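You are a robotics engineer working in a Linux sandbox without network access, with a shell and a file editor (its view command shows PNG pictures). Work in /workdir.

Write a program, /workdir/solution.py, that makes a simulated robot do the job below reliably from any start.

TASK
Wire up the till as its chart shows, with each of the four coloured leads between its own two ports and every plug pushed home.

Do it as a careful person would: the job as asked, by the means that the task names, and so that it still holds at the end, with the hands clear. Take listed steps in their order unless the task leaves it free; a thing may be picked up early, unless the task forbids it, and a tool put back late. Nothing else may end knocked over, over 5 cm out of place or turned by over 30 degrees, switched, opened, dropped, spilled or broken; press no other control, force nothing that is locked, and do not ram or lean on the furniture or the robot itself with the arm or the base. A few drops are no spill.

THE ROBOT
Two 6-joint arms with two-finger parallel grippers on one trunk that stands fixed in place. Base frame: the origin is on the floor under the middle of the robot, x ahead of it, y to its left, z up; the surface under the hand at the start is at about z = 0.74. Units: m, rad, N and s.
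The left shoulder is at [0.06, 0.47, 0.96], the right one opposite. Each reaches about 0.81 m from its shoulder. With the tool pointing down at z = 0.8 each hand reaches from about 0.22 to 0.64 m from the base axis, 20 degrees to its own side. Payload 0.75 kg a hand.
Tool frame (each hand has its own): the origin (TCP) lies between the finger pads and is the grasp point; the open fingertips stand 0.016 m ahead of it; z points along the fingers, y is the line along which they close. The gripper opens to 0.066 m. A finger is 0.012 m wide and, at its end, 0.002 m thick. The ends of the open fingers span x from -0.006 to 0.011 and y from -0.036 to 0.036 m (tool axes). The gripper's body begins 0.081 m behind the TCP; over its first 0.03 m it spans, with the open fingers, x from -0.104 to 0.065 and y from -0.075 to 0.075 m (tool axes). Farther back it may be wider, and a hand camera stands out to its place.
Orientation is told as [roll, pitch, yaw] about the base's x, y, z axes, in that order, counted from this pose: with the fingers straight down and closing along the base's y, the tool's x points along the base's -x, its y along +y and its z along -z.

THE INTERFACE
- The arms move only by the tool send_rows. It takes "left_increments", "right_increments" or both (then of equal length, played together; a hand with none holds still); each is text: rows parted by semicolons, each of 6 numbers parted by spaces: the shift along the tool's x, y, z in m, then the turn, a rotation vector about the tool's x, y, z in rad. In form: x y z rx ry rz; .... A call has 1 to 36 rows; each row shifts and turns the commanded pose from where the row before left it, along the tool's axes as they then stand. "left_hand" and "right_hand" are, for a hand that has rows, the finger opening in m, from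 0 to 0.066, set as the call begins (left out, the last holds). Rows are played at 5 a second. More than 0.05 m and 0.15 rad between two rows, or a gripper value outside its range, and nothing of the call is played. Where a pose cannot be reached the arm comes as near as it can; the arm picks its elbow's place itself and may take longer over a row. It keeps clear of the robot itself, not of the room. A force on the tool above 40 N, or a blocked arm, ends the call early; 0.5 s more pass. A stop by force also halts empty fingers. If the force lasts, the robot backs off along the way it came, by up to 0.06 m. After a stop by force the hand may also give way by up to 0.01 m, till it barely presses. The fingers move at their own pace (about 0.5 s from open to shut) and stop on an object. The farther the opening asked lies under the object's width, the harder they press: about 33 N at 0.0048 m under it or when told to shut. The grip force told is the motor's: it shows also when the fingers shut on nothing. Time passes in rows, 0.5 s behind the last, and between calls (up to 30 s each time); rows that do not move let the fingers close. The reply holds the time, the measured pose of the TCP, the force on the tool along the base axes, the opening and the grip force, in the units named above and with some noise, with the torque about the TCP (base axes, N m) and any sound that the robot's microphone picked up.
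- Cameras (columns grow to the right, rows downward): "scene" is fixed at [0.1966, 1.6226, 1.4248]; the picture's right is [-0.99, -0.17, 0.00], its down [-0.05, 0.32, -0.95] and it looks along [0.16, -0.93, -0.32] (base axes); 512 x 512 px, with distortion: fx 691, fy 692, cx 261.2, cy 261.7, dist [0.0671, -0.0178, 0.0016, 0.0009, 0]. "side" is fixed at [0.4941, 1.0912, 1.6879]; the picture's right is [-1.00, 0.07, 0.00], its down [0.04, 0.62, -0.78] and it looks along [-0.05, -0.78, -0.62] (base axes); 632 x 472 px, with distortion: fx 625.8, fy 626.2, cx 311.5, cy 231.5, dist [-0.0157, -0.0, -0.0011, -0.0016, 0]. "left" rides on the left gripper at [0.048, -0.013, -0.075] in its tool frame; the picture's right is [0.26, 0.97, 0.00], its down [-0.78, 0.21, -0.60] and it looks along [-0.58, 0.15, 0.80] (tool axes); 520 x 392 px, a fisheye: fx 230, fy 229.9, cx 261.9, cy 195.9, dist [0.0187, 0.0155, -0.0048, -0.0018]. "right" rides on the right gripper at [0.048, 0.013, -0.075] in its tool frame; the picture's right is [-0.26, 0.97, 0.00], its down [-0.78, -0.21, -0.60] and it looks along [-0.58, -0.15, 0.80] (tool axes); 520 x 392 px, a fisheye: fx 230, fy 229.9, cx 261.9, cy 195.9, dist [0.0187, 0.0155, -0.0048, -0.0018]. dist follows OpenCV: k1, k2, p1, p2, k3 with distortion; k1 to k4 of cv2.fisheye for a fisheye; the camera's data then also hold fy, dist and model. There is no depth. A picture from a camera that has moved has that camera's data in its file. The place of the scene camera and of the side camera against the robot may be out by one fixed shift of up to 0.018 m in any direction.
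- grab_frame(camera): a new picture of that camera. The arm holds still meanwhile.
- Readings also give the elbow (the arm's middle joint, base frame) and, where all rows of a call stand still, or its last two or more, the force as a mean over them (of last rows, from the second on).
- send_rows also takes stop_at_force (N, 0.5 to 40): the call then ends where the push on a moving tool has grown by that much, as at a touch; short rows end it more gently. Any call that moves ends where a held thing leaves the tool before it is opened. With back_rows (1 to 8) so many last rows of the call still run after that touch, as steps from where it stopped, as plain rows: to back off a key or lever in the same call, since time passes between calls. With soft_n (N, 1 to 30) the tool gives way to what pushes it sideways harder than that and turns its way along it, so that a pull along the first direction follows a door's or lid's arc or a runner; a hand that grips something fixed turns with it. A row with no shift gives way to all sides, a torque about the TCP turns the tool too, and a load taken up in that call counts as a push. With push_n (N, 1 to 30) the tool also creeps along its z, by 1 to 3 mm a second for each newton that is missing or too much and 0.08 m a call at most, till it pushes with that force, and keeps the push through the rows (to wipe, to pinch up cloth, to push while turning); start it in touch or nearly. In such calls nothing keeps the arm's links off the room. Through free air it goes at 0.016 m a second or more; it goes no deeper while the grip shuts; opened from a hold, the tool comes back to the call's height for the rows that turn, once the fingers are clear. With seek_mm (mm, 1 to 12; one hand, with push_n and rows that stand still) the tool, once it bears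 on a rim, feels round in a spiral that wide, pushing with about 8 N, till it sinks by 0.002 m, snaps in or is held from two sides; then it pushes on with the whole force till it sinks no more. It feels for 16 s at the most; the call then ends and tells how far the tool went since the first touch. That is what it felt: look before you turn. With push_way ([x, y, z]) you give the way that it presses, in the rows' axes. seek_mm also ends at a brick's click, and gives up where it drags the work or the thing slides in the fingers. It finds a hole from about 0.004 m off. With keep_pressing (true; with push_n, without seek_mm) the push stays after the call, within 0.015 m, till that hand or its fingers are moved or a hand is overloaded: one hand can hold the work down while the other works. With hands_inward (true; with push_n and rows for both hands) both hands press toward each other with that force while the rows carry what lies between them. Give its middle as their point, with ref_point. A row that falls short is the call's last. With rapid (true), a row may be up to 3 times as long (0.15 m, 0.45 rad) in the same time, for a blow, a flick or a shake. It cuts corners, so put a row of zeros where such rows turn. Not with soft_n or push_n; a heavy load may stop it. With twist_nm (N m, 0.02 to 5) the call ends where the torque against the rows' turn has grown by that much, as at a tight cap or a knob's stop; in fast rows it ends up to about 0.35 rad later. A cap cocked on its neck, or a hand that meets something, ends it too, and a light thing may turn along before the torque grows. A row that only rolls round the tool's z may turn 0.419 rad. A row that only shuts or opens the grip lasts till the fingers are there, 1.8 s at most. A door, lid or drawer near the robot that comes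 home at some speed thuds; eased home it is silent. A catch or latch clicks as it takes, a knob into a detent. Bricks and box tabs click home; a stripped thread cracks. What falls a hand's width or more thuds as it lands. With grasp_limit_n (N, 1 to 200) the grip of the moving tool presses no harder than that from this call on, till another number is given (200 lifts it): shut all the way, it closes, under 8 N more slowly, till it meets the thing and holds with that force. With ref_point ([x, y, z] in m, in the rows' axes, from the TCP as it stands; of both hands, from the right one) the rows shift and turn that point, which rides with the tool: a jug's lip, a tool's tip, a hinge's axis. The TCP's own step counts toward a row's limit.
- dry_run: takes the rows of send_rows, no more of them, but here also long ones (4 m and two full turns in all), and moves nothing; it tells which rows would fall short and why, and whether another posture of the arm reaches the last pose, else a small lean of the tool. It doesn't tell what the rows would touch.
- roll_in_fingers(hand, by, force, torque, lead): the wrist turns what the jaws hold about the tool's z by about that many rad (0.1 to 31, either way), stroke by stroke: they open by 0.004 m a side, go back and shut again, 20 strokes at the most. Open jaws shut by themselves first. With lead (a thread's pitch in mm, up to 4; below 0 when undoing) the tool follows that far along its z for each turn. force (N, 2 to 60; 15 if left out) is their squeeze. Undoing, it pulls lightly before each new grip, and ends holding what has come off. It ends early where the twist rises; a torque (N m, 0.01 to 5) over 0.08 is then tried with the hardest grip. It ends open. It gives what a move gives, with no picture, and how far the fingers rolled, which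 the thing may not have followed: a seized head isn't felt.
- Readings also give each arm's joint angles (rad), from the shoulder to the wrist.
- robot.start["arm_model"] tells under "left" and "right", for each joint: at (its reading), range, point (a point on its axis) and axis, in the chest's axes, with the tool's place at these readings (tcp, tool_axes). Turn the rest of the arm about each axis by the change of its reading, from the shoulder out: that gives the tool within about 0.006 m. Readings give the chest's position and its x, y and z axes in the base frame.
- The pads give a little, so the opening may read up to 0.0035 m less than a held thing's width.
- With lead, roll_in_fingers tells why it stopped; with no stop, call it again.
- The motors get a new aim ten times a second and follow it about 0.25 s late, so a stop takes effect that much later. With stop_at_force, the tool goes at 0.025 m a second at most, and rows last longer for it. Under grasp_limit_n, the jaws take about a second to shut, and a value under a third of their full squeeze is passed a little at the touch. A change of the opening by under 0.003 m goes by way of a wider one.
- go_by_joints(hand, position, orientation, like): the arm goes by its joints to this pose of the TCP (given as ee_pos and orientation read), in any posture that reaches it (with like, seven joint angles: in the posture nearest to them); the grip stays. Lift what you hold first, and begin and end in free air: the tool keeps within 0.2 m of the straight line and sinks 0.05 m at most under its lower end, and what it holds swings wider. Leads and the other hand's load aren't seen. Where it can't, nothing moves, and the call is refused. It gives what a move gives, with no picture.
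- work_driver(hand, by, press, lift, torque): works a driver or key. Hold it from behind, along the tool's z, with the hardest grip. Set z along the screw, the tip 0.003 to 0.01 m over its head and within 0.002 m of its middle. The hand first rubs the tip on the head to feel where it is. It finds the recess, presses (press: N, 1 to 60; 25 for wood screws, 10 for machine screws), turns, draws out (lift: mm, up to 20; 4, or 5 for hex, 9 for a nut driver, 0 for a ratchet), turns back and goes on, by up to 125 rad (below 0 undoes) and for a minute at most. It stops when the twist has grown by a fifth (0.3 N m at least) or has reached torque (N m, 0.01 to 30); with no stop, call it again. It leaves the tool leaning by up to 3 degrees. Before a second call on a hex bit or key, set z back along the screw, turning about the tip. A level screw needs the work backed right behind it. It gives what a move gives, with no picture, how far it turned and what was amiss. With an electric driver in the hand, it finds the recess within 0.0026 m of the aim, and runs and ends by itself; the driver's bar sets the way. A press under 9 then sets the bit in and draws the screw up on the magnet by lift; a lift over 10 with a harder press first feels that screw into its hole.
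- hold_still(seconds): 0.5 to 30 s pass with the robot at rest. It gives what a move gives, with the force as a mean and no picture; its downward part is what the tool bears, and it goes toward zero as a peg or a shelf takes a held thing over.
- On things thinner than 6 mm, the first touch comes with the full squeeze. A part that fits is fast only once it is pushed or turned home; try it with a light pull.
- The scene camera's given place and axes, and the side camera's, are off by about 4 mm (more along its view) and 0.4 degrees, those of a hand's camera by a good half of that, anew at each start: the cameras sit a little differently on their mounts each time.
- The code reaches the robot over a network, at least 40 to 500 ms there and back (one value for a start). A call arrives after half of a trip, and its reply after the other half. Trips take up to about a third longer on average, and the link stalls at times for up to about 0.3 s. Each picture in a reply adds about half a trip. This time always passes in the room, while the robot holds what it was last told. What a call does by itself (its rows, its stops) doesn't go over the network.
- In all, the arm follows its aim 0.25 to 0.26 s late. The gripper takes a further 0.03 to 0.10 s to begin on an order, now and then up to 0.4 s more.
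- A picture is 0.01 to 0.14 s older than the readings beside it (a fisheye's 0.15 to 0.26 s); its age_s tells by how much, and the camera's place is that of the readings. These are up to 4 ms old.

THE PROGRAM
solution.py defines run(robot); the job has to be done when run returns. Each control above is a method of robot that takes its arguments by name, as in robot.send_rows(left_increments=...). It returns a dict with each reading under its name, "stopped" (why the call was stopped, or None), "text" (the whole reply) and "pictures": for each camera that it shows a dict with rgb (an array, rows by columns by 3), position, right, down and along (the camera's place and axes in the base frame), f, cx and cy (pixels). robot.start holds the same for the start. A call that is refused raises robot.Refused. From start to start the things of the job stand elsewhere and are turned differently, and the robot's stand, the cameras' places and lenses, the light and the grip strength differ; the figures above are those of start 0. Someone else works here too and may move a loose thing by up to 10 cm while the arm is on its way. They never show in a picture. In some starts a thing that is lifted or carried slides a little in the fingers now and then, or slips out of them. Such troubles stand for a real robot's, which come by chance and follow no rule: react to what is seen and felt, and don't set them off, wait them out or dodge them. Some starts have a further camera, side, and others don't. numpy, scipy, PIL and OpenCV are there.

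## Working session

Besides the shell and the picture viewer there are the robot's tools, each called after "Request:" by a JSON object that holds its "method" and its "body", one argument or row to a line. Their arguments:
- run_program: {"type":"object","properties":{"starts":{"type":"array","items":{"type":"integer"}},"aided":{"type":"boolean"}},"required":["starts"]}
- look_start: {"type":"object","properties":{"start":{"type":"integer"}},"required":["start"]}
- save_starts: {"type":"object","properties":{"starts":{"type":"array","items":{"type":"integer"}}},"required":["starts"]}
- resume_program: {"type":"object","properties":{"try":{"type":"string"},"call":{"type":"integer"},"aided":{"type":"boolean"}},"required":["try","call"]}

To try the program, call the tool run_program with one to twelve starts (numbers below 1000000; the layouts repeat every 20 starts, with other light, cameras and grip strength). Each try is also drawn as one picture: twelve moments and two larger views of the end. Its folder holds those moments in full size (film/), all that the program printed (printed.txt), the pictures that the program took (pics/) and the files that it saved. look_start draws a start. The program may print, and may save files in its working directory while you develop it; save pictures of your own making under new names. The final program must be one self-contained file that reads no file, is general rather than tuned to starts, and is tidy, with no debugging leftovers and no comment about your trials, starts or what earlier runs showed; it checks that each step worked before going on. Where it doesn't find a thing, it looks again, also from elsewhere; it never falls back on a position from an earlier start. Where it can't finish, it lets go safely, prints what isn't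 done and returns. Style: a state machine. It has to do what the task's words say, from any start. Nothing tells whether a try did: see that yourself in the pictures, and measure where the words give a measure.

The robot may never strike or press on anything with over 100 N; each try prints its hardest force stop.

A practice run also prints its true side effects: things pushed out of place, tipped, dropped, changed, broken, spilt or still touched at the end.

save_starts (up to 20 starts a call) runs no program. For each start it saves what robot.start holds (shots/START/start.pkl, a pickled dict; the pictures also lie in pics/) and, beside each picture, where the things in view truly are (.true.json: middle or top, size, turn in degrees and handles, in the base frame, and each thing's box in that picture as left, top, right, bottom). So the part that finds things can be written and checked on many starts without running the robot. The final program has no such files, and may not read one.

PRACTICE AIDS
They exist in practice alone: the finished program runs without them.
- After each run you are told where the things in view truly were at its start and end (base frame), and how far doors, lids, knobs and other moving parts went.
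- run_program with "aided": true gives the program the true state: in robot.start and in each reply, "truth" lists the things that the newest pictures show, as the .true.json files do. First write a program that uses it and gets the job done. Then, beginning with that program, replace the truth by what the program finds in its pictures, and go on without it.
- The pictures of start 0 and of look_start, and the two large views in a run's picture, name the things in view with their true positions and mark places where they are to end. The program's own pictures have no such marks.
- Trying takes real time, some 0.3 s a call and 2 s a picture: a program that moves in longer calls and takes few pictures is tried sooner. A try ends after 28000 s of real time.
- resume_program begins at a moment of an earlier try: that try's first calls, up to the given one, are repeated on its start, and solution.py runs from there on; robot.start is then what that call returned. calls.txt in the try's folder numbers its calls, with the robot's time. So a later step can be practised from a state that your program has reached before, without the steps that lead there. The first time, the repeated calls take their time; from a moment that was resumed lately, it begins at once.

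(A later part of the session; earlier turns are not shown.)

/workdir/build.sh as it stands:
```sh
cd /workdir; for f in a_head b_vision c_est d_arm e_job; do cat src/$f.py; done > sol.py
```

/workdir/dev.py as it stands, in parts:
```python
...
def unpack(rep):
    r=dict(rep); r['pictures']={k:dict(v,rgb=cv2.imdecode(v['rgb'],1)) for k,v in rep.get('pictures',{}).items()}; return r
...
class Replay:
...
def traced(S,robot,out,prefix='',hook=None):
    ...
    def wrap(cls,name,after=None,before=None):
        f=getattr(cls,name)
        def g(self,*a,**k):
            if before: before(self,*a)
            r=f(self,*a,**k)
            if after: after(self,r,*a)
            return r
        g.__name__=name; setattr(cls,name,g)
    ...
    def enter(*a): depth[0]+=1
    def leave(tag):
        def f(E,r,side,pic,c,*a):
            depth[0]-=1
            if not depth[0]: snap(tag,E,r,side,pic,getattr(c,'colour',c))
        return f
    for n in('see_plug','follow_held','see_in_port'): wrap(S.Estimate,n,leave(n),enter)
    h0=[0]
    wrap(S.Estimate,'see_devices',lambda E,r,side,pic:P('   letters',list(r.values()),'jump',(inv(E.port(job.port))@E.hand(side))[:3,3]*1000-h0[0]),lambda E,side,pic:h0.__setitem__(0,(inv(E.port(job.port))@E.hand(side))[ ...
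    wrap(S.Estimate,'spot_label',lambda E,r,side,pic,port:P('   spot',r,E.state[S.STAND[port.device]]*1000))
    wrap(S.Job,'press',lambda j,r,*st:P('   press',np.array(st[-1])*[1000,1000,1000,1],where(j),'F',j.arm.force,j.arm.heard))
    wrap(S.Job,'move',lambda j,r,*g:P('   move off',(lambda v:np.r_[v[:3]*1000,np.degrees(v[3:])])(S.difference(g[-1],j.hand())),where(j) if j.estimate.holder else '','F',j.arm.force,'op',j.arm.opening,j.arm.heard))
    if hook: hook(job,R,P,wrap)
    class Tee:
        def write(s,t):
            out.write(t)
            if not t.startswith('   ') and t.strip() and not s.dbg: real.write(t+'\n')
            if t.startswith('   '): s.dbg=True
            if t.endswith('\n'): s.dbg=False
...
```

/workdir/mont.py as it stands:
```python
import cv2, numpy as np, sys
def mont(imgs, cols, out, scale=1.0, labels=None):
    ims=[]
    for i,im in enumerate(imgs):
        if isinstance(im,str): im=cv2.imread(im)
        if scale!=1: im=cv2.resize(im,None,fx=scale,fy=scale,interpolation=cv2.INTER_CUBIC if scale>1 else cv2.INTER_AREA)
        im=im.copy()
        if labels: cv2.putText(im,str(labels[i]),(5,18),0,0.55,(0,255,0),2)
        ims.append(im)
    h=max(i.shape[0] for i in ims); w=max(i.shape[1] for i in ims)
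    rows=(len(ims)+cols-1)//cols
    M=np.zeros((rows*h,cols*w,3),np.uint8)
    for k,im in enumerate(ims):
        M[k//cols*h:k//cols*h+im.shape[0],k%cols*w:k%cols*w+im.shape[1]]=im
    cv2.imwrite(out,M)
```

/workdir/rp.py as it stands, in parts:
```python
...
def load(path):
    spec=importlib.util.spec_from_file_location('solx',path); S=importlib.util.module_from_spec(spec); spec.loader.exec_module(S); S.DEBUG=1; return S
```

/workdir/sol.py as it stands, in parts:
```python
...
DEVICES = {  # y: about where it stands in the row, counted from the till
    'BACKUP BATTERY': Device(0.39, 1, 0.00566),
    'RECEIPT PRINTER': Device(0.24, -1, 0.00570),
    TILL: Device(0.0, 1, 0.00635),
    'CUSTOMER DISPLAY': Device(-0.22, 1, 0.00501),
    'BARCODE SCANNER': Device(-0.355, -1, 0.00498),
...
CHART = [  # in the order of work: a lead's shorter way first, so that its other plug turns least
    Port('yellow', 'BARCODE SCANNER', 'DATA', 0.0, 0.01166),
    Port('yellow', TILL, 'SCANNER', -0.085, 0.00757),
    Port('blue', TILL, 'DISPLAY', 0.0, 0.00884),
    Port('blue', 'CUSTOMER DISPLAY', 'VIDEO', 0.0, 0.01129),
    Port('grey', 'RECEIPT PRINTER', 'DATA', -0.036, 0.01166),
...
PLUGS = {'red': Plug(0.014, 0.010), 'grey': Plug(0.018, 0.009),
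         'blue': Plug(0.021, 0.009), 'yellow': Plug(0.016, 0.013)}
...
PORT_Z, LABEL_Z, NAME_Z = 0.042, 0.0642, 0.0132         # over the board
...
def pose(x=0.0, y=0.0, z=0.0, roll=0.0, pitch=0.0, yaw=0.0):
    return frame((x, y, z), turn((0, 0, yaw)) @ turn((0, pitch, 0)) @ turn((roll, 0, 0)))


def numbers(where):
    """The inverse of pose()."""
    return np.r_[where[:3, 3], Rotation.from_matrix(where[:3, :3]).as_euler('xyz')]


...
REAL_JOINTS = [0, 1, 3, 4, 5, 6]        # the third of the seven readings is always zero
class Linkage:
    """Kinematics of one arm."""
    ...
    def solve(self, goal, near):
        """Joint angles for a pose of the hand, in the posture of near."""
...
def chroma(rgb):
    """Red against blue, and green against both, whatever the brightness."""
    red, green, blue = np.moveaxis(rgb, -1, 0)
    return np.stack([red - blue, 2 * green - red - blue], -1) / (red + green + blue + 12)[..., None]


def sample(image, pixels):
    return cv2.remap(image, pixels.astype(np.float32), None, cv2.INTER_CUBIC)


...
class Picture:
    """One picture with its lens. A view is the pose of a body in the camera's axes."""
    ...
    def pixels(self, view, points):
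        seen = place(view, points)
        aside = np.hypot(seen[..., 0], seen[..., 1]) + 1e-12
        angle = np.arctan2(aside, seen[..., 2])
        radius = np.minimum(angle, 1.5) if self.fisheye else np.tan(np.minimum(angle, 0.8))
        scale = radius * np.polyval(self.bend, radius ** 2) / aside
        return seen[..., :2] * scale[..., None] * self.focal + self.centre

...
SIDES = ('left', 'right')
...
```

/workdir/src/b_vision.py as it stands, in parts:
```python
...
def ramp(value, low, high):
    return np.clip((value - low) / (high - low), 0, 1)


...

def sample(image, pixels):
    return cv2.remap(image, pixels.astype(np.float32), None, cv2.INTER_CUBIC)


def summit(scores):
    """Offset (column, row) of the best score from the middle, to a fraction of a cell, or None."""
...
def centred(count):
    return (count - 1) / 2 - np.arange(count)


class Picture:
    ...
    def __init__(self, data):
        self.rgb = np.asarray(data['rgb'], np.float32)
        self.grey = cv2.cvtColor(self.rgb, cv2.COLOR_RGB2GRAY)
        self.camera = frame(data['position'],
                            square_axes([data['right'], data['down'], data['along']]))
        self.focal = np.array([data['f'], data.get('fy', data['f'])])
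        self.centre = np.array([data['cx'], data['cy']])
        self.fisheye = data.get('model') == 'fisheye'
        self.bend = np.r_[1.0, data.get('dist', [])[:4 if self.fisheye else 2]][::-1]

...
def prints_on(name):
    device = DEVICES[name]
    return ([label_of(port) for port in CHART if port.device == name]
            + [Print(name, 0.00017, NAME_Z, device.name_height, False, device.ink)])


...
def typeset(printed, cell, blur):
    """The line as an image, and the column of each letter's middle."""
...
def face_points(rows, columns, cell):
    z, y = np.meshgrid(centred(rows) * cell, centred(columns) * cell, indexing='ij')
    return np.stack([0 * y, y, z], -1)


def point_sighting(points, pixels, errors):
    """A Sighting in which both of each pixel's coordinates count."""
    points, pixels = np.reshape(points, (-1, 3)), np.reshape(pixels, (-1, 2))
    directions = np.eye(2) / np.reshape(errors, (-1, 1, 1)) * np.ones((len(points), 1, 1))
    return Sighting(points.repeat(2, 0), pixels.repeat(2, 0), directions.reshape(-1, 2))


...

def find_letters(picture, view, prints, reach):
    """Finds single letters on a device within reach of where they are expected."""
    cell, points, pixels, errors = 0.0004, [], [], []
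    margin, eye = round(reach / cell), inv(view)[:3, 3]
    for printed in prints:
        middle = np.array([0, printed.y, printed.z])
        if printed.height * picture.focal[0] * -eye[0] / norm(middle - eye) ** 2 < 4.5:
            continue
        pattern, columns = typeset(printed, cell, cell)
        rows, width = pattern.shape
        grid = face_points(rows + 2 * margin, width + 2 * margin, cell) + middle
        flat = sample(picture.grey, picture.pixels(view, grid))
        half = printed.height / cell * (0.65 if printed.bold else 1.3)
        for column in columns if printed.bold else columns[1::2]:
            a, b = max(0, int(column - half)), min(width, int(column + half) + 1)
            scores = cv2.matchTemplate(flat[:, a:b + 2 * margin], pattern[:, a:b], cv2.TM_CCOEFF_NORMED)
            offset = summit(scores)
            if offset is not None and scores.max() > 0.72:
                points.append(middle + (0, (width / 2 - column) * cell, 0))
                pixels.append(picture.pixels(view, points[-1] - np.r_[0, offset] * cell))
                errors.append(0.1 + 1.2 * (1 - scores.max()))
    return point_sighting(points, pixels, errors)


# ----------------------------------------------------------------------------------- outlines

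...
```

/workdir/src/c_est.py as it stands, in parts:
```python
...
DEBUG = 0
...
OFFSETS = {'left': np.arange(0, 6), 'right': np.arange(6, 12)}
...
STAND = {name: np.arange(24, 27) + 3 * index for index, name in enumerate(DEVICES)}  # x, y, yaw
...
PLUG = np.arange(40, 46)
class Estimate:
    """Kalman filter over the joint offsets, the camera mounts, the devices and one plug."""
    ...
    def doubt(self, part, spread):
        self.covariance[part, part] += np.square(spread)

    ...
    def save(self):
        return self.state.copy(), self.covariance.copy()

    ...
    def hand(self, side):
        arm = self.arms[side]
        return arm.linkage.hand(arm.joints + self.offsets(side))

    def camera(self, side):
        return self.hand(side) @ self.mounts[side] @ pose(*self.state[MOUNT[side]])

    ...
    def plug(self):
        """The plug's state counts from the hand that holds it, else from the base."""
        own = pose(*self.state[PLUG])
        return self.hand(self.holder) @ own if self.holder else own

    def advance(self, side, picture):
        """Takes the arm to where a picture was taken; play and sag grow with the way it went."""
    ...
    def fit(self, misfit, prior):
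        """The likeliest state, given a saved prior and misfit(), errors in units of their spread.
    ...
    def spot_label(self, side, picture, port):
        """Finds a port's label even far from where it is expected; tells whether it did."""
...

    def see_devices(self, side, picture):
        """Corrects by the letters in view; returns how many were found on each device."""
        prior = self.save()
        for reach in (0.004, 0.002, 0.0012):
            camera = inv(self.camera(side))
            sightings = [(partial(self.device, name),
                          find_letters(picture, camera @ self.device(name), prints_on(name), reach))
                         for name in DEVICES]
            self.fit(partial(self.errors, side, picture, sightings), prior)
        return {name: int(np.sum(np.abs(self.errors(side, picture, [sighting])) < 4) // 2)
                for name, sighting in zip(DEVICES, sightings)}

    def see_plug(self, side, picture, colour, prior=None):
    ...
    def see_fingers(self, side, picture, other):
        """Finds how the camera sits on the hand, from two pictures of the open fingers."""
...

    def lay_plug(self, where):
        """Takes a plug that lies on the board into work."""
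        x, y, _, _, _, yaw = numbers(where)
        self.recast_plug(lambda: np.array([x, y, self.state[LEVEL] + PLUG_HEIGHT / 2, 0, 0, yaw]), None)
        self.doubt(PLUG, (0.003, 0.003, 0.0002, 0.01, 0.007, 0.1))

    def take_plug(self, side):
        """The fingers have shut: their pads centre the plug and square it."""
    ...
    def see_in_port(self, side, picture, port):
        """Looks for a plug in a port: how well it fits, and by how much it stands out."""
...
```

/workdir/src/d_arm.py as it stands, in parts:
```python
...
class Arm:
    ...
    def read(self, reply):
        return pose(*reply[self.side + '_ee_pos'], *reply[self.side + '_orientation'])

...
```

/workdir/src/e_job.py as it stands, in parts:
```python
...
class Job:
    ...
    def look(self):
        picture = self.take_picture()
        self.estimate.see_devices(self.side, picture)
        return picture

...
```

View /workdir/v/a.png

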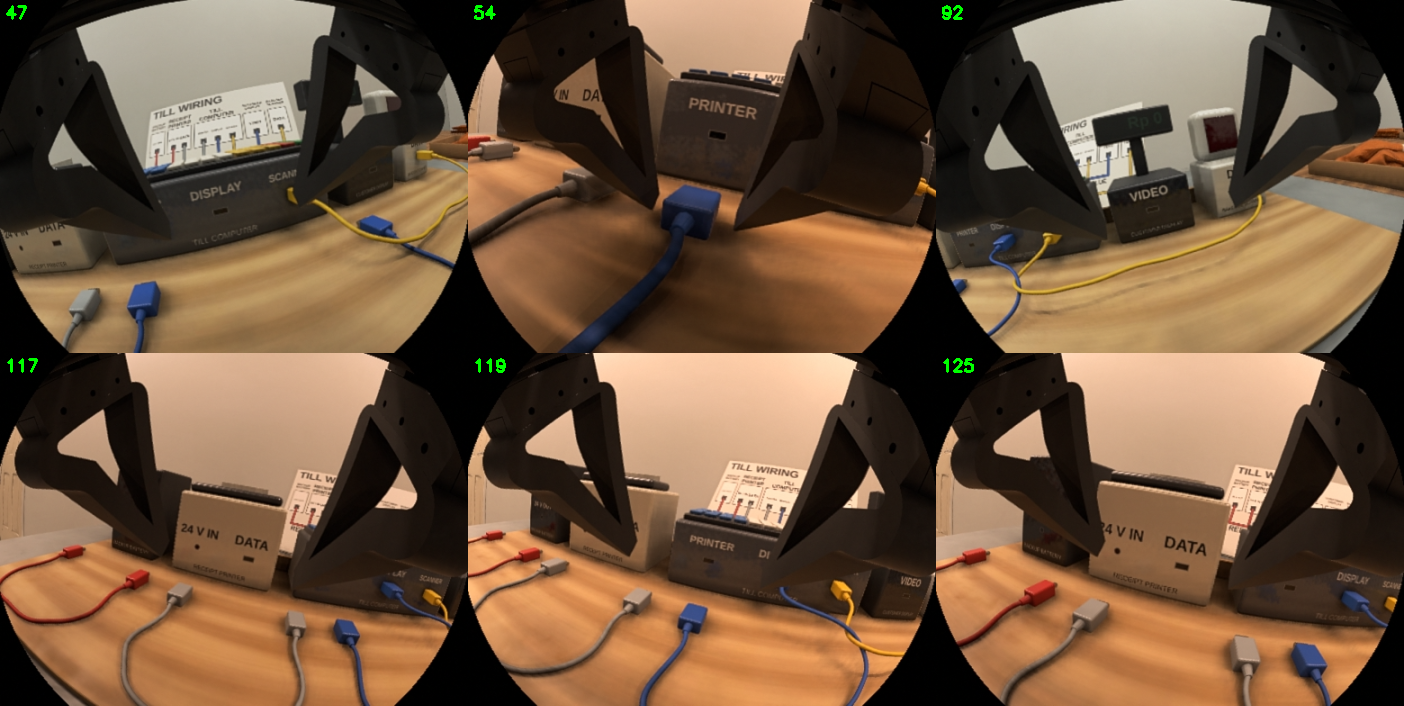

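```bash
cd /workdir; cat > t8.py <<'E'
import sys,pickle,dev,glob
from sol import *
np.set_printoptions(precision=2,suppress=True,linewidth=200)
def white(rgb):
    px=cv2.GaussianBlur(rgb,(0,0),1.5)[::3,::3].reshape(-1,3); px=px[px.max(1)<245]; s=px.min(1); return px[s>=np.percentile(s,95)].mean(0)
for d in sorted(glob.glob('runs/011*'))+['runs/010_start6']:
    L=pickle.load(open(d+'/log.pkl','rb')); S={s['n']:s for s in pickle.load(open(d+'/snaps.pkl','rb'))}
    for side in SIDES:
        W=[];G=[];B=[];Sat=[]
        for n,(name,kw,rep) in enumerate(L):
            if name!='grab_frame' or kw['camera']!=side: continue
            pic=Picture(dev.unpack(rep)['pictures'][side]); w=white(pic.rgb); W.append(np.r_[chroma(w),w.mean()]); Sat.append((pic.rgb.max(-1)>245).mean())
            s=S.get(n)
            if s and s['colour']=='grey' and np.ravel(s['score'])[0]>.6 and not s['holder']:
                G.append(chroma(sample(cv2.GaussianBlur(pic.rgb,(0,0),.8),pic.pixels(s['view'],[[(-.012,0,.007)]]))[0,0]))
        W=np.array(W); w0=white(Picture(dev.unpack(L[0][2])['pictures'][side]).rgb)
        print(d[-7:],side[0],'start',chroma(w0),'first',W[0],'med',np.median(W,0),'sd',W.std(0),'sat %.2f'%np.median(Sat),'grey',np.median(G,0) if G else '')
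E
python3 t8.py
```

```text
start10 l start [ 0.01  0.03] first [   0.02    0.03  218.44] med [   0.02    0.04  188.86] sd [ 0.    0.    9.85] sat 0.00 grey [-0.01  0.04]
start10 r start [ 0.02  0.01] first [   0.02    0.02  188.87] med [   0.02    0.02  186.9 ] sd [  0.     0.    10.04] sat 0.00 grey 
start11 l start [ 0.03  0.02] first [   0.04    0.03  218.6 ] med [   0.05    0.03  200.1 ] sd [ 0.    0.    8.38] sat 0.00 grey [ 0.02  0.03]
start11 r start [ 0.03  0.02] first [   0.03    0.03  185.83] med [   0.04    0.03  179.58] sd [ 0.    0.    9.63] sat 0.00 grey 
start12 l start [ 0.02  0.  ] first [   0.02    0.    231.51] med [   0.03    0.    225.69] sd [ 0.01  0.    9.  ] sat 0.06 grey [ 0.01 -0.  ]
start12 r start [ 0.01  0.01] first [   0.      0.01  238.77] med [   0.01    0.01  226.7 ] sd [ 0.    0.    6.98] sat 0.01 grey 
start13 l start [-0.    0.01] first [ -0.01   0.01 186.87] med [ -0.01   0.01 186.87] sd [ 0.    0.    7.99] sat 0.00 grey [-0.04  0.01]
start13 r start [-0.    0.01] first [ -0.01   0.01 179.14] med [ -0.01   0.01 171.17] sd [  0.     0.    11.47] sat 0.00 grey 
start14 l start [ 0.02  0.  ] first [   0.03    0.    230.97] med [   0.03    0.    222.31] sd [ 0.01  0.    7.2 ] sat 0.01 grey [ 0.01 -0.  ]
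start14 r start [ 0.01  0.01] first [   0.      0.01  234.13] med [   0.01    0.01  224.77] sd [ 0.    0.    7.61] sat 0.01 grey 
start15 l start [-0.01  0.01] first [ -0.01   0.01 224.1 ] med [ -0.01   0.02 217.23] sd [ 0.    0.    8.64] sat 0.00 grey [-0.02  0.02]
start15 r start [ 0.01  0.01] first [   0.01    0.01  213.55] med [   0.01    0.01  201.82] sd [  0.     0.    10.28] sat 0.00 grey 
start16 l start [ 0.01  0.01] first [   0.02    0.02  184.63] med [   0.02    0.02  177.61] sd [ 0.    0.    8.33] sat 0.00 grey [-0.    0.02]
start16 r start [ 0.04  0.02] first [   0.03    0.02  183.33] med [   0.03    0.02  173.02] sd [  0.     0.    12.78] sat 0.00 grey 
start17 l start [ 0.02 -0.  ] first [  0.02  -0.   232.67] med [  0.03  -0.   223.71] sd [ 0.01  0.    7.12] sat 0.00 grey [ 0.01  0.  ]
start17 r start [ 0.01  0.  ] first [   0.      0.    225.72] med [   0.01    0.    210.4 ] sd [  0.     0.    12.12] sat 0.00 grey 
start18 l start [ 0.12 -0.02] first [  0.13  -0.02 192.47] med [  0.13  -0.02 194.79] sd [ 0.    0.    5.79] sat 0.02 grey 
start18 r start [ 0.03  0.02] first [   0.04    0.02  183.01] med [   0.04    0.02  179.67] sd [  0.     0.    10.52] sat 0.00 grey 
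_start7 l start [ 0.01 -0.  ] first [   0.01    0.    239.77] med [   0.01    0.    232.72] sd [  0.01   0.    11.16] sat 0.02 grey [-0.02  0.01]
_start7 r start [ 0.    0.02] first [ -0.01   0.02 206.49] med [ -0.     0.02 221.96] sd [ 0.    0.    9.86] sat 0.00 grey 
_start8 l start [ 0.02  0.01] first [   0.01    0.01  173.17] med [   0.01    0.01  155.61] sd [ 0.    0.    8.43] sat 0.00 grey [-0.02  0.01]
_start8 r start [ 0.02  0.  ] first [   0.01    0.01  168.44] med [   0.01    0.01  171.72] sd [ 0.    0.    8.11] sat 0.00 grey 
_start9 l start [ 0.01  0.  ] first [   0.01    0.01  216.41] med [   0.01    0.01  209.17] sd [ 0.    0.    9.42] sat 0.00 grey [-0.01  0.02]
_start9 r start [-0.    0.02] first [ -0.01   0.02 224.53] med [ -0.01   0.02 215.76] sd [ 0.   0.   9.8] sat 0.00 grey [-0.03  0.03]
_start6 l start [ 0.01 -0.  ] first [  0.01  -0.   237.43] med [  0.02  -0.   229.33] sd [ 0.01  0.    8.05] sat 0.01 grey [ 0.  0.]
_start6 r start [ 0.02  0.01] first [   0.01    0.01  233.65] med [   0.02    0.01  207.41] sd [  0.    0.   11.7] sat 0.00 grey 
```

```bash
cd /workdir; python3 - <<'E'
p='src/b_vision.py'; s=open(p).read()
def rep(a,b):
    global s
    assert a in s,a
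    s=s.replace(a,b)
rep('''def sample(image''','''def balanced(rgb):
    """Takes out a camera's colour cast and exposure: the whitest things in view become neutral."""
    pixels = cv2.GaussianBlur(rgb, (0, 0), 1.5)[::3, ::3].reshape(-1, 3)
    pixels = pixels[pixels.max(1) <= max(245, np.median(pixels.max(1)))]
    whiteness = pixels.min(1)
    return rgb * (210 / (pixels[whiteness >= np.percentile(whiteness, 95)].mean(0) + 1))


def sample(image''')
rep("self.rgb = np.asarray(data['rgb'], np.float32)","self.rgb = balanced(np.asarray(data['rgb'], np.float32))")
open(p,'w').write(s)
E
sh build.sh; grep -h -E 'follow_held|steady' runs/011_start8/trace.txt | sed -e 's/  */ /g' | sed -n '25,44p' | cut -c1-150; python3 vw.py 011_start8:$(grep -B1 '^carry' runs/011_start8/trace.txt | grep follow | awk '{print $1","$1"l"}' | head -4 | paste -sd,) 011_start14:35,35l 011_start11:175,175l
```

```text
 steady 0.76 slid 0.76 [ 0.1 -0. -0.2 0. -0.3 0.2]
 87 121.5 follow_held 0.7551 tip [-6.6 -0.2 -1.1] [-0.1 0. 0.2] TRUE [-7.5 0. -0.6] [-1. 0.] own [ 0.3 -0.2 0.5 -0.1 1. -0. ]
 steady 0.48 slid 0.59 [ 11.6 -0.1 -5.5 3.8 135. 1.6]
106 150.2 follow_held 0.5903 tip [-37. 57.9 8.9] [-0. 8.5 0.3] TRUE [-50.5 57. 7. ] [ 0. 0.] own [ 12. 0.1 4. 0. 8.6 0.1]
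 steady 0.44 slid 0.59 [ 11.8 -0.1 -7.8 3.9 166.5 -1.6]
118 167.6 follow_held 0.5902 tip [-38. 57.9 6.1] [-0.1 10.3 -0. ] TRUE [-52.5 58. 6. ] [ 0. 0.] own [12.5 0.1 2.4 -0. 10.5 0.1]
 steady 0.40 slid 0.56 [ 11.8 -0.1 -8.5 2.5 172.1 -0. ]
130 184.7 follow_held 0.5609 tip [-36.4 59.3 5.8] [ 0.1 10.6 0. ] TRUE [-51.5 59. 6. ] [ 0. 0.] own [12.7 0.1 1.4 -0. 10.9 0.1]
 steady 0.40 slid 0.59 [ 10.9 -0.3 -5.7 3.6 162.6 2.3]
142 201.3 follow_held 0.5886 tip [-41.1 59.5 6.6] [-0. 10. -0.1] TRUE [-53.5 59.6 5. ] [ 0. -1.] own [ 11.4 0. 3.5 0.1 10. 0. ]
 steady 0.48 slid 0.65 [ 5.1 0.3 -9.7 -1.4 295.9 1. ]
154 219.0 follow_held 0.6527 tip [-40.8 54.9 -5.3] [ 0.3 17.9 0.5] TRUE [-51.5 53.6 1. ] [ 0. -1.] own [10.8 0.4 -3.1 -0.3 17.8 0. ]
 steady 0.50 slid 0.63 [ 7.2 0.1 -13.3 0.6 288. 0.5]
166 235.8 follow_held 0.6306 tip [-37.2 53.8 -1.6] [-0.2 17.4 0.2] TRUE [-52.5 53. 6. ] [ 0. 0.] own [14.7 0.3 -4.5 -0.2 17.4 0.1]
 steady 0.48 slid 0.64 [ 6.7 0.1 -12.5 1.6 286.9 1.9]
178 252.8 follow_held 0.6382 tip [-39.5 56. -2.2] [ 0.2 16.7 0.1] TRUE [-53.5 54.6 5. ] [ 0. -1.] own [14. 0.3 -4.1 -0.1 16.9 0.1]
 steady 0.50 slid 0.62 [ 7.3 -0. -13.7 0.6 286.5 3.6]
190 269.5 follow_held 0.6222 tip [-37.2 53.3 -2.2] [-0.4 16.8 0.1] TRUE [-52.5 52.6 5. ] [ 0. -1.] own [13.6 0.1 -4.8 -0. 17.2 0.1]
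 steady 0.67 slid 0.66 [-0.6 -0.3 1.2 0.4 8. 1.9]
202 287.7 follow_held 0.669 tip [-48.3 48.7 8.7] [-0.1 0.2 -0.3] TRUE [-51. 47.6 9.4] [-1. -1.] own [-1.1 0.4 1.6 -0. 0.9 -0.1]
```

View /workdir/v/a.png

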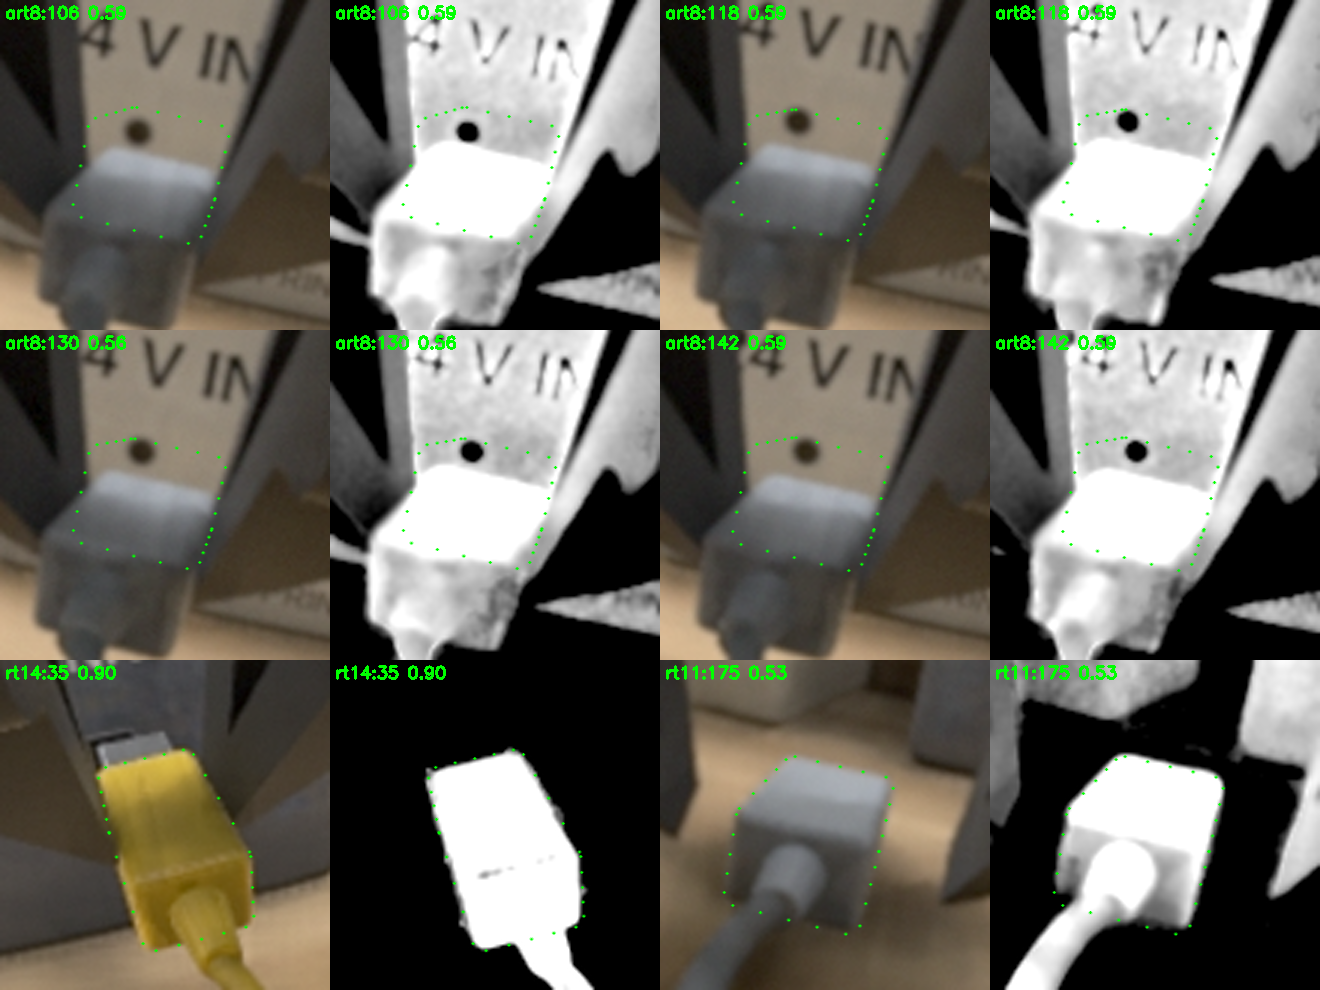

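```bash
cd /workdir; cat > mkops.py <<'E'
# replays a run with the code it used, and records the estimator's top-level operations
import sys,pickle,dev,rp,io,os
import numpy as np
from numpy.linalg import inv
def make(d):
    S=rp.load(d+'/sol_used.py'); ops=[]; depth=[0]
    def hook(job,R,P,wrap):
        def before(name):
            def f(E,*a):
                depth[0]+=1
                if depth[0]>1 or job.estimate is None: return
                a=[('pic',) if isinstance(x,S.Picture) else ('port',S.CHART.index(x)) if isinstance(x,S.Port) else x for x in a]
                if name=='lay_plug': a=[inv(E.camera(job.side))@a[0]]
                ops.append(dict(op=name,args=a,n=R.n,side=job.side,holder=E.holder,joints={h:E.arms[h].joints.copy() for h in S.SIDES},port=S.CHART.index(job.port),truth=dict(R.truth),done=[S.CHART.index(p) for p in job.done]))
            return f
        def after(*a): depth[0]-=1
        for n in 'advance spot_label see_devices see_plug see_fingers lay_plug take_plug follow_held see_in_port doubt'.split(): wrap(S.Estimate,n,after,before(n))
    dev.traced(S,dev.Replay(d+'/log.pkl'),io.StringIO(),'/tmp/%d'%os.getpid(),hook)
    pickle.dump(ops,open(d+'/ops.pkl','wb')); print(d,len(ops),ops[-1]['n'])
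for d in sys.argv[1:]: make(d)
E
export OMP_NUM_THREADS=1 OPENBLAS_NUM_THREADS=1; time (ls -d runs/010_* runs/011_* | xargs -P2 -n1 python3 mkops.py | grep -E 'runs/|replay|Error')
```

```text
runs/011_start10 232 193
runs/010_start6 388 312
runs/011_start11 312 250
runs/011_start12 238 190
runs/011_start13 270 217
runs/011_start14 277 227
runs/011_start15 233 190
runs/011_start16 265 213
runs/011_start17 292 241
runs/011_start18 295 241
runs/011_start7 235 187
runs/011_start8 319 238
runs/011_start9 230 186
real	8m25.934s
user	15m41.239s
sys	0m20.330s
```

```bash
cd /workdir; python3 - <<'E'
def rep(a,b):
    global s
    assert a in s,a
    s=s.replace(a,b)
p='src/b_vision.py'; s=open(p).read()
i=s.index('def find_letters'); j=s.index('# ----------------------------------------------------------------------------------- outlines')
s=s[:i]+'''def match_letters(picture, view, prints, reach, cell):
    """For each legible letter on a device: its place, and its scores at shifts of up to reach."""
    margin, eye = round(reach / cell), inv(view)[:3, 3]
    for printed in prints:
        middle = np.array([0, printed.y, printed.z])
        if printed.height * picture.focal[0] * -eye[0] / norm(middle - eye) ** 2 < 4.5:
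            continue
        pattern, columns = typeset(printed, cell, cell)
        rows, width = pattern.shape
        grid = face_points(rows + 2 * margin, width + 2 * margin, cell) + middle
        flat = sample(picture.grey, picture.pixels(view, grid))
        half = printed.height / cell * (0.65 if printed.bold else 1.3)
        for column in columns if printed.bold else columns[1::2]:
            a, b = max(0, int(column - half)), min(width, int(column + half) + 1)
            yield (middle + (0, (width / 2 - column) * cell, 0),
                   cv2.matchTemplate(flat[:, a:b + 2 * margin], pattern[:, a:b], cv2.TM_CCOEFF_NORMED))


def find_shift(picture, view, prints):
    """The shift along a device's face on which its letters agree, as a pose; else none at all."""
    cell, votes = 0.0006, np.zeros((1, 1))
    for _, scores in match_letters(picture, view, prints, 0.024, cell):
        votes = votes + cv2.blur(cv2.dilate(ramp(scores, 0.55, 0.85), np.ones((5, 5))), (3, 3))
    row, column = np.unravel_index(np.argmax(votes), votes.shape)
    shift = centred(len(votes))[[column, row]] * cell
    return pose(0, *shift) if votes.max() > 2.4 else pose()


def find_letters(picture, view, prints, reach):
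    """Finds single letters on a device within reach of where they are expected."""
    cell, points, pixels, errors = 0.0004, [], [], []
    for point, scores in match_letters(picture, view, prints, reach, cell):
        offset = summit(scores)
        if offset is not None and scores.max() > 0.72:
            points.append(point)
            pixels.append(picture.pixels(view, point - np.r_[0, offset] * cell))
            errors.append(0.1 + 1.2 * (1 - scores.max()))
    return point_sighting(points, pixels, errors)


'''+s[j:]
open(p,'w').write(s)
p='src/c_est.py'; s=open(p).read()
rep('''    def see_devices(self, side, picture):
        """Corrects by the letters in view; returns how many were found on each device."""
        prior = self.save()
        for reach in (0.004, 0.002, 0.0012):
            camera = inv(self.camera(side))
            sightings = [(partial(self.device, name),
                          find_letters(picture, camera @ self.device(name), prints_on(name), reach))
                         for name in DEVICES]
            self.fit(partial(self.errors, side, picture, sightings), prior)
        return {name: int(np.sum(np.abs(self.errors(side, picture, [sighting])) < 4) // 2)
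                for name, sighting in zip(DEVICES, sightings)}
''','''    def see_devices(self, side, picture, focus):
        """Corrects by the letters in view; returns how many were found on the device in focus."""
        device = self.device(focus)
        shift = find_shift(picture, inv(self.camera(side)) @ device, prints_on(focus))
        if norm(shift[:3, 3]) > 0.004:
            self.doubt(OFFSETS[side], 0.005)
            self.doubt(STAND[focus], (0.002, 0.002, 0.01))
        if DEBUG and norm(shift[:3, 3]) > 0.004: print('   shift', shift[1:3,3]*1000)
        prior, shift = self.save(), device @ shift @ inv(device)
        for reach in (0.0032, 0.002, 0.0012):
            camera, shift = inv(self.camera(side)) @ shift, pose()
            sightings = {name: (partial(self.device, name),
                                find_letters(picture, camera @ self.device(name), prints_on(name), reach))
                         for name in DEVICES}
            self.fit(partial(self.errors, side, picture, sightings.values()), prior)
        return np.sum(np.abs(self.errors(side, picture, [sightings[focus]])) < 4) // 2
''')
open(p,'w').write(s)
p='src/e_job.py'; s=open(p).read()
s=s.replace("self.estimate.see_devices(self.side, picture)","self.letters = self.estimate.see_devices(self.side, picture, self.port.device)")
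open(p,'w').write(s)
p='dev.py'; s=open(p).read()
rep("lambda E,r,side,pic:P('   letters',list(r.values()),","lambda E,r,side,pic,*a:P('   letters',r,")
rep("lambda E,side,pic:h0","lambda E,side,pic,*a:h0")
open(p,'w').write(s)
E
sh build.sh; cat > bench.py <<'E'
# open-loop replay of the present estimator along the recorded operations; writes bench.pkl per run
import sys,pickle,dev,os
import sol as S
from sol import *
for kv in os.environ.get('SET','').split(';'):
    if kv: exec(kv,S.__dict__)
class FakeArm:
    def __init__(s,st,side): s.side=side; s.linkage=Linkage(st,side); s.joints=s.linkage.solve(s.read(st),np.array(st[side+'_joint angles'])[REAL_JOINTS])
    def read(s,r): return pose(*r[s.side+'_ee_pos'],*r[s.side+'_orientation'])
def true_rel(T,port,near):
    t=T.get(port.device.lower()); P=T.get(port.colour+' plug')
    if not t or not P: return None
    t=t[0]; tp=pose(*t['centre'][:2],.749,yaw=np.radians(t['yaw']+90))@pose(-.055,port.y,PORT_Z)
    c=[inv(tp)@pose(*t['centre'],0,np.radians(90-t['tilt']),np.radians(t['yaw']+90))@pose(.02-PLUGS[port.colour].tip/2) for t in P]
    return min(c,key=lambda c:norm((c-near)[:3,3]))
def bench(d):
    L=pickle.load(open(d+'/log.pkl','rb')); st=dev.unpack(L[0][2]); arms={h:FakeArm(st,h) for h in SIDES}
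    F=[t[1:] for t in map(find_till,map(Picture,st['pictures'].values())) if t[0]>.62]; E=Estimate(st,arms,np.median(F,0)); out=[]; letters=0
    for o in pickle.load(open(d+'/ops.pkl','rb')):
        h,port,op=o['side'],CHART[o['port']],o['op']; E.holder=o['holder']
        if op=='advance':
            pic=Picture(dev.unpack(L[o['n']][2])['pictures'][h]); npic=o['n']
            for s in SIDES: arms[s].joints=o['joints'][s]
            E.advance(h,pic); continue
        if op=='take_plug': arms[h].joints=o['joints'][h]; E.take_plug(h); continue
        if op=='doubt': E.doubt(*o['args']); continue
        if op=='lay_plug': E.lay_plug(E.camera(h)@o['args'][0]); continue
        if op=='see_fingers': E.see_fingers(h,pic,Picture(st['pictures'][h])); continue
        prior=E.state[PLUG].copy(); rel0=inv(E.port(port))@E.hand(h)
        if op=='spot_label': r=E.spot_label(h,pic,port)
        elif op=='see_devices': r=letters=E.see_devices(h,pic,port.device)
        elif op=='see_in_port': r=E.see_in_port(h,pic,port)
        else: r=getattr(E,op)(h,pic,port.colour)
        rel=inv(E.port(port))@E.plug(); cam=inv(E.camera(h))
        out.append(dict(run=d,n=npic,op=op,r=r,side=h,port=o['port'],letters=letters,holder=E.holder,rel=rel,true=true_rel(o['truth'],port,rel),view=cam@E.plug(),hand=cam@E.hand(h),board=cam@E.device(port.device),prior=prior,own=E.state[PLUG].copy(),
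            jump=(inv(E.port(port))@E.hand(h)-rel0)[:3,3],truth=o['truth'],portview=cam@E.port(port)))
    pickle.dump(out,open(d+'/bench%s.pkl'%os.environ.get('TAG',''),'wb'))
if __name__=='__main__':
    for d in sys.argv[1:]: bench(d)
E
cat > bs.py <<'E'
import pickle,glob,sys,os
from sol import *
np.set_printoptions(precision=1,suppress=True,linewidth=200)
def load(tag=''): return [e for f in sorted(glob.glob('runs/*/bench%s.pkl'%tag)) for e in pickle.load(open(f,'rb'))]
def err(e):
    t=pose(PLUGS[CHART[e['port']].colour].tip); d=numbers(e['rel']@t)-numbers(e['true']@t); return np.r_[d[:3]*1000,np.degrees(d[4:])]
if __name__=='__main__':
    B=load(os.environ.get('TAG',''))
    for col in PLUGS:
        for name,f in(('board',lambda e:e['op']=='see_plug' and e['letters']>3 and e['view'][2,3]<.12),('held',lambda e:e['op']=='follow_held' and e['true'][0,3]>-.03 and abs(e['true'][1,3])<.02),('port',lambda e:e['op']=='see_in_port' and e['true'][2,3]>-.005)):
            X=[e for e in B if CHART[e['port']].colour==col and e['true'] is not None and f(e)]; D=np.array([err(e) for e in X]); sc=np.array([np.ravel(e['r'])[0] for e in X])
            print('%6s %5s n%3d'%(col,name,len(X)),'med',np.median(D,0),'mad',1.48*np.median(abs(D-np.median(D,0)),0),'max',abs(D-np.median(D,0)).max(0),'score %.2f %.2f %.2f'%tuple(np.percentile(sc,[0,5,50])))
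    print('few letters near port',[(e['run'][-7:],e['n'],int(e['letters'])) for e in B if e['op']=='follow_held' and e['letters']<4 and e['true'] is not None and abs(e['true'][1,3])<.02][:30])
    print('jumps',[(e['run'][-7:],e['n'],int(e['r']),int(norm(e['jump'])*1000)) for e in B if e['op']=='see_devices' and norm(e['jump'])>.006])
    print('spot failed',[(e['run'][-7:],e['n']) for e in B if e['op']=='spot_label' and not e['r']])
E
export OMP_NUM_THREADS=1 OPENBLAS_NUM_THREADS=1; time (ls -d runs/010_* runs/011_* | SET='Estimate.follow_held=lambda s,h,p,c:(s.doubt(PLUG,(.0001,.0001,.0001,.002,.006,.002)),s.see_plug(h,p,c))[1]' xargs -P2 -n1 python3 bench.py); python3 bs.py
```

```text
   red board n  6 med [ 1.9  0.5 -0.2 -0.  -0.2] mad [0.5 0.7 0.  0.1 0.2] max [1.5 0.8 0.1 0.1 0.5] score 0.78 0.78 0.81
   red  held n 61 med [ 2.2  0.7 -0.2 -0.1  0.2] mad [0.6 0.4 0.4 0.5 0.6] max [2.5 1.4 0.7 1.7 1.2] score 0.67 0.69 0.74
   red  port n 26 med [ 0.8  0.1 -0.1 -0.  -0. ] mad [0.6 0.4 0.2 1.1 1. ] max [1.7 0.8 0.6 2.3 1.3] score 0.74 0.75 0.84
  grey board n 37 med [ 0.8  0.2 -0.1  0.1  0. ] mad [0.7 0.5 0.1 0.2 0.5] max [1.6 1.3 0.2 0.5 1.2] score 0.67 0.68 0.74
  grey  held n 68 med [ 1.2  0.4 -0.3  0.1 -0.1] mad [0.7 0.5 0.6 0.9 0.4] max [1.7 1.2 1.3 1.4 1.1] score 0.56 0.58 0.64
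  grey  port n 22 med [ 0.5  0.2  0.   0.  -0. ] mad [0.3 0.2 0.4 1.1 0.2] max [1.6 0.9 0.7 1.7 1. ] score 0.56 0.58 0.67
  blue board n 33 med [ 1.5  0.1 -0.4  0.3 -0. ] mad [1.1 0.3 0.1 0.1 0.3] max [2.9 4.9 0.2 2.4 0.8] score 0.35 0.75 0.87
  blue  held n 80 med [ 1.5 -0.1 -0.5  0.9 -0.2] mad [0.5 0.6 0.4 0.7 0.5] max [26.   2.   3.7 14.9  1.6] score 0.66 0.69 0.76
  blue  port n 32 med [ 0.  -0.  -0.1  0.7  0. ] mad [0.8 0.5 0.4 1.1 0.3] max [  4.  219.    0.5   4.1   0.9] score 0.00 0.00 0.84
yellow board n  6 med [ 1.5  0.5 -0.1 -0.1 -1. ] mad [0.2 0.4 0.1 0.1 0.4] max [1.3 0.9 0.2 0.3 0.4] score 0.78 0.78 0.81
yellow  held n 80 med [ 1.5 -0.4 -0.4  0.7 -0.5] mad [1.  0.5 0.6 0.8 0.6] max [ 2.2  1.4  2.3 14.7  1.5] score 0.54 0.72 0.78
yellow  port n 26 med [ 0.4 -0.1 -0.1  0.1 -0.5] mad [1.2 0.3 0.4 0.6 0.6] max [1.6 1.1 0.8 1.5 1. ] score 0.85 0.86 0.89
few letters near port [('start11', 156, 2), ('start11', 158, 2), ('start11', 163, 2), ('start13', 117, 0), ('start13', 119, 2), ('start13', 121, 2), ('start14', 117, 0), ('start14', 119, 0), ('start14', 121, 0)]
jumps [('_start6', 47, 5, 7), ('start11', 13, 7, 7), ('start17', 15, 7, 14)]
spot failed [('start13', 4), ('start17', 4), ('start18', 62), ('start18', 119), ('start18', 121), ('start18', 129), ('start18', 131), ('start18', 139), ('start18', 141), ('start18', 149), ('start18', 151), ('start18', 159), ('start18', 161), ('start18', 169), ('start18', 171), ('start18', 179), ('start18', 181), ('start18', 189), ('start18', 191)]
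real	5m37.225s
user	10m14.940s
sys	0m2.110s
```

```bash
cd /workdir; cat > vf.py <<'E'
import sys,pickle,dev,cv2,glob
from mont import mont
ims=[];lab=[]
for arg in sys.argv[1:]:
    run,ns=arg.split(':'); d=glob.glob('runs/'+run)[0]; L=pickle.load(open(d+'/log.pkl','rb'))
    for n in map(int,ns.split(',')):
        while L[n][0]!='grab_frame': n+=1
        p=list(dev.unpack(L[n][2])['pictures'].values())[0]; ims.append(cv2.rotate((255*(p['rgb'][...,::-1]/255)**.8).astype('uint8'),cv2.ROTATE_180)); lab.append('%s:%d'%(run,n))
mont(ims,3,'v/a.png',0.9,lab)
E
python3 vf.py 011_start11:156 011_start13:117,4 011_start14:117,121 011_start17:4
```

```text
(no output)
```

View /workdir/v/a.png

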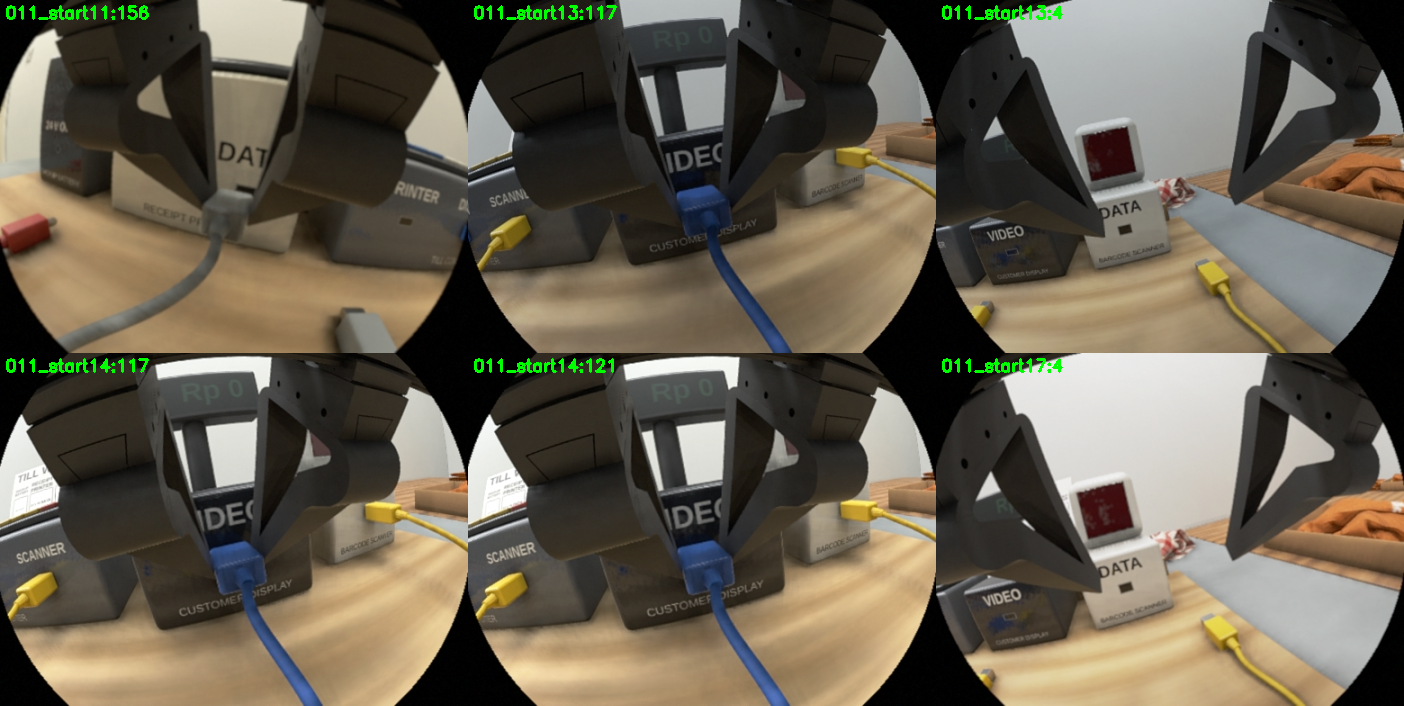

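```bash
cd /workdir; grep -E '^ *(115|117|119|121) ' runs/011_start14/trace.txt | sed 's/  */ /g' | cut -c1-150; cat > t9.py <<'E'
from bs import *
import dev,sol
B=load(); ts=sol.typeset
for run,n in(('011_start11',156),('011_start13',117),('011_start14',117),('011_start8',87),('011_start11',4),('011_start16',4)):
    e=[e for e in B if e['run'].endswith(run) and e['n']==n][-1]; L=pickle.load(open(e['run']+'/log.pkl','rb')); pic=Picture(dev.unpack(L[n][2])['pictures'][e['side']])
    print(run,n,e['op'],err(e) if e['true'] is not None else '')
    for blur in(.0004,.0006,.0009):
        sol.typeset=lambda p,c,b: ts(p,c,blur)
        print('  ',blur,[int(100*s.max()) for p,s in match_letters(pic,e['board'],prints_on(CHART[e['port']].device),.003,.0004)])
E
python3 t9.py
```

```text
115 163.8 == carry
117 165.4 letters [0, 0, 7, 0, 0] jump [ 0.2 -0.4 -0.2]
117 165.4 follow_held 0.6465 tip [-15.3 -2.7 0.2] [-0.1 1.2 -0.9] TRUE [ 6.5 -0.6 0.6] [ 1. -2.] own [-2. 0. -0.4 0.1 0.9 -0.2]
119 167.9 letters [0, 0, 7, 0, 0] jump [-0.1 0.4 0.1]
119 167.9 follow_held 0.6661 tip [-15. -1.7 -0.2] [-0.3 0.1 0. ] TRUE [ 9.5 -0.2 0.4] [-1. -1.] own [-1.5 -0.1 -0.4 -0.1 0.9 -0.2]
119 167.9 == line_up
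121 170.1 letters [0, 0, 7, 0, 0] jump [ 0. 0.1 0.2]
121 170.1 follow_held 0.7012 tip [-9.9 0.7 -0.6] [ 0. -0.2 0.3] TRUE [ 8.5 0. -0.1] [-2. 0.] own [-1.3 -0.2 -0.3 -0.2 0.5 -0.1]
011_start11 156 follow_held [ 1.8  0.6  0.2  0.7  0.1]
   0.0004 [90, 97, 38, 30, 24, 21, 12, 15, -1, 69, 71, 70, 71, 21, 17, 37]
   0.0006 [89, 96, 37, 30, 26, 22, 13, 17, -1, 78, 80, 77, 75, 24, 21, 45]
   0.0009 [86, 93, 36, 30, 30, 23, 14, 20, 0, 80, 83, 76, 72, 25, 26, 53]
011_start13 117 follow_held [-14.6   0.3   0.2   1.3   0.5]
   0.0004 [26, 64, 71, 82, 66, 32, 16, 23, 11, 22, 10, 39]
   0.0006 [25, 64, 72, 82, 66, 39, 18, 25, 12, 27, 9, 45]
   0.0009 [23, 62, 71, 80, 66, 45, 22, 26, 10, 29, 6, 50]
011_start14 117 follow_held [-21.8  -2.1  -0.3   0.3   1.1]
   0.0004 [30, 32, 30, 30, 25, 5, 6, 18, 27, 33, 29, 20]
   0.0006 [33, 33, 31, 31, 27, 5, 6, 20, 29, 38, 33, 21]
   0.0009 [37, 34, 32, 32, 29, 4, 6, 20, 30, 43, 36, 20]
011_start8 87 follow_held [ 1.  -0.2 -0.5  1.   0. ]
   0.0004 [23, 71, 97, 97, 85, 86, 87, 55, 35, 21, 34, 88]
   0.0006 [23, 70, 95, 96, 83, 78, 80, 53, 36, 24, 34, 84]
   0.0009 [22, 66, 90, 91, 78, 62, 65, 48, 37, 26, 34, 74]
011_start11 4 see_plug [ 1.1 -1.2 -0.   0.  -1.3]
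   0.0004 [98, 97, 97, 97]
   0.0006 [99, 97, 98, 98]
   0.0009 [97, 95, 98, 96]
011_start16 4 see_plug [-0.9 -0.1 -0.1 -0.  -2.2]
   0.0004 [98, 97, 97, 97, 76, 66, 68, 66, 74, 73, 72]
   0.0006 [98, 98, 98, 98, 83, 74, 77, 74, 80, 82, 79]
   0.0009 [97, 96, 98, 96, 83, 75, 79, 77, 82, 84, 82]
```

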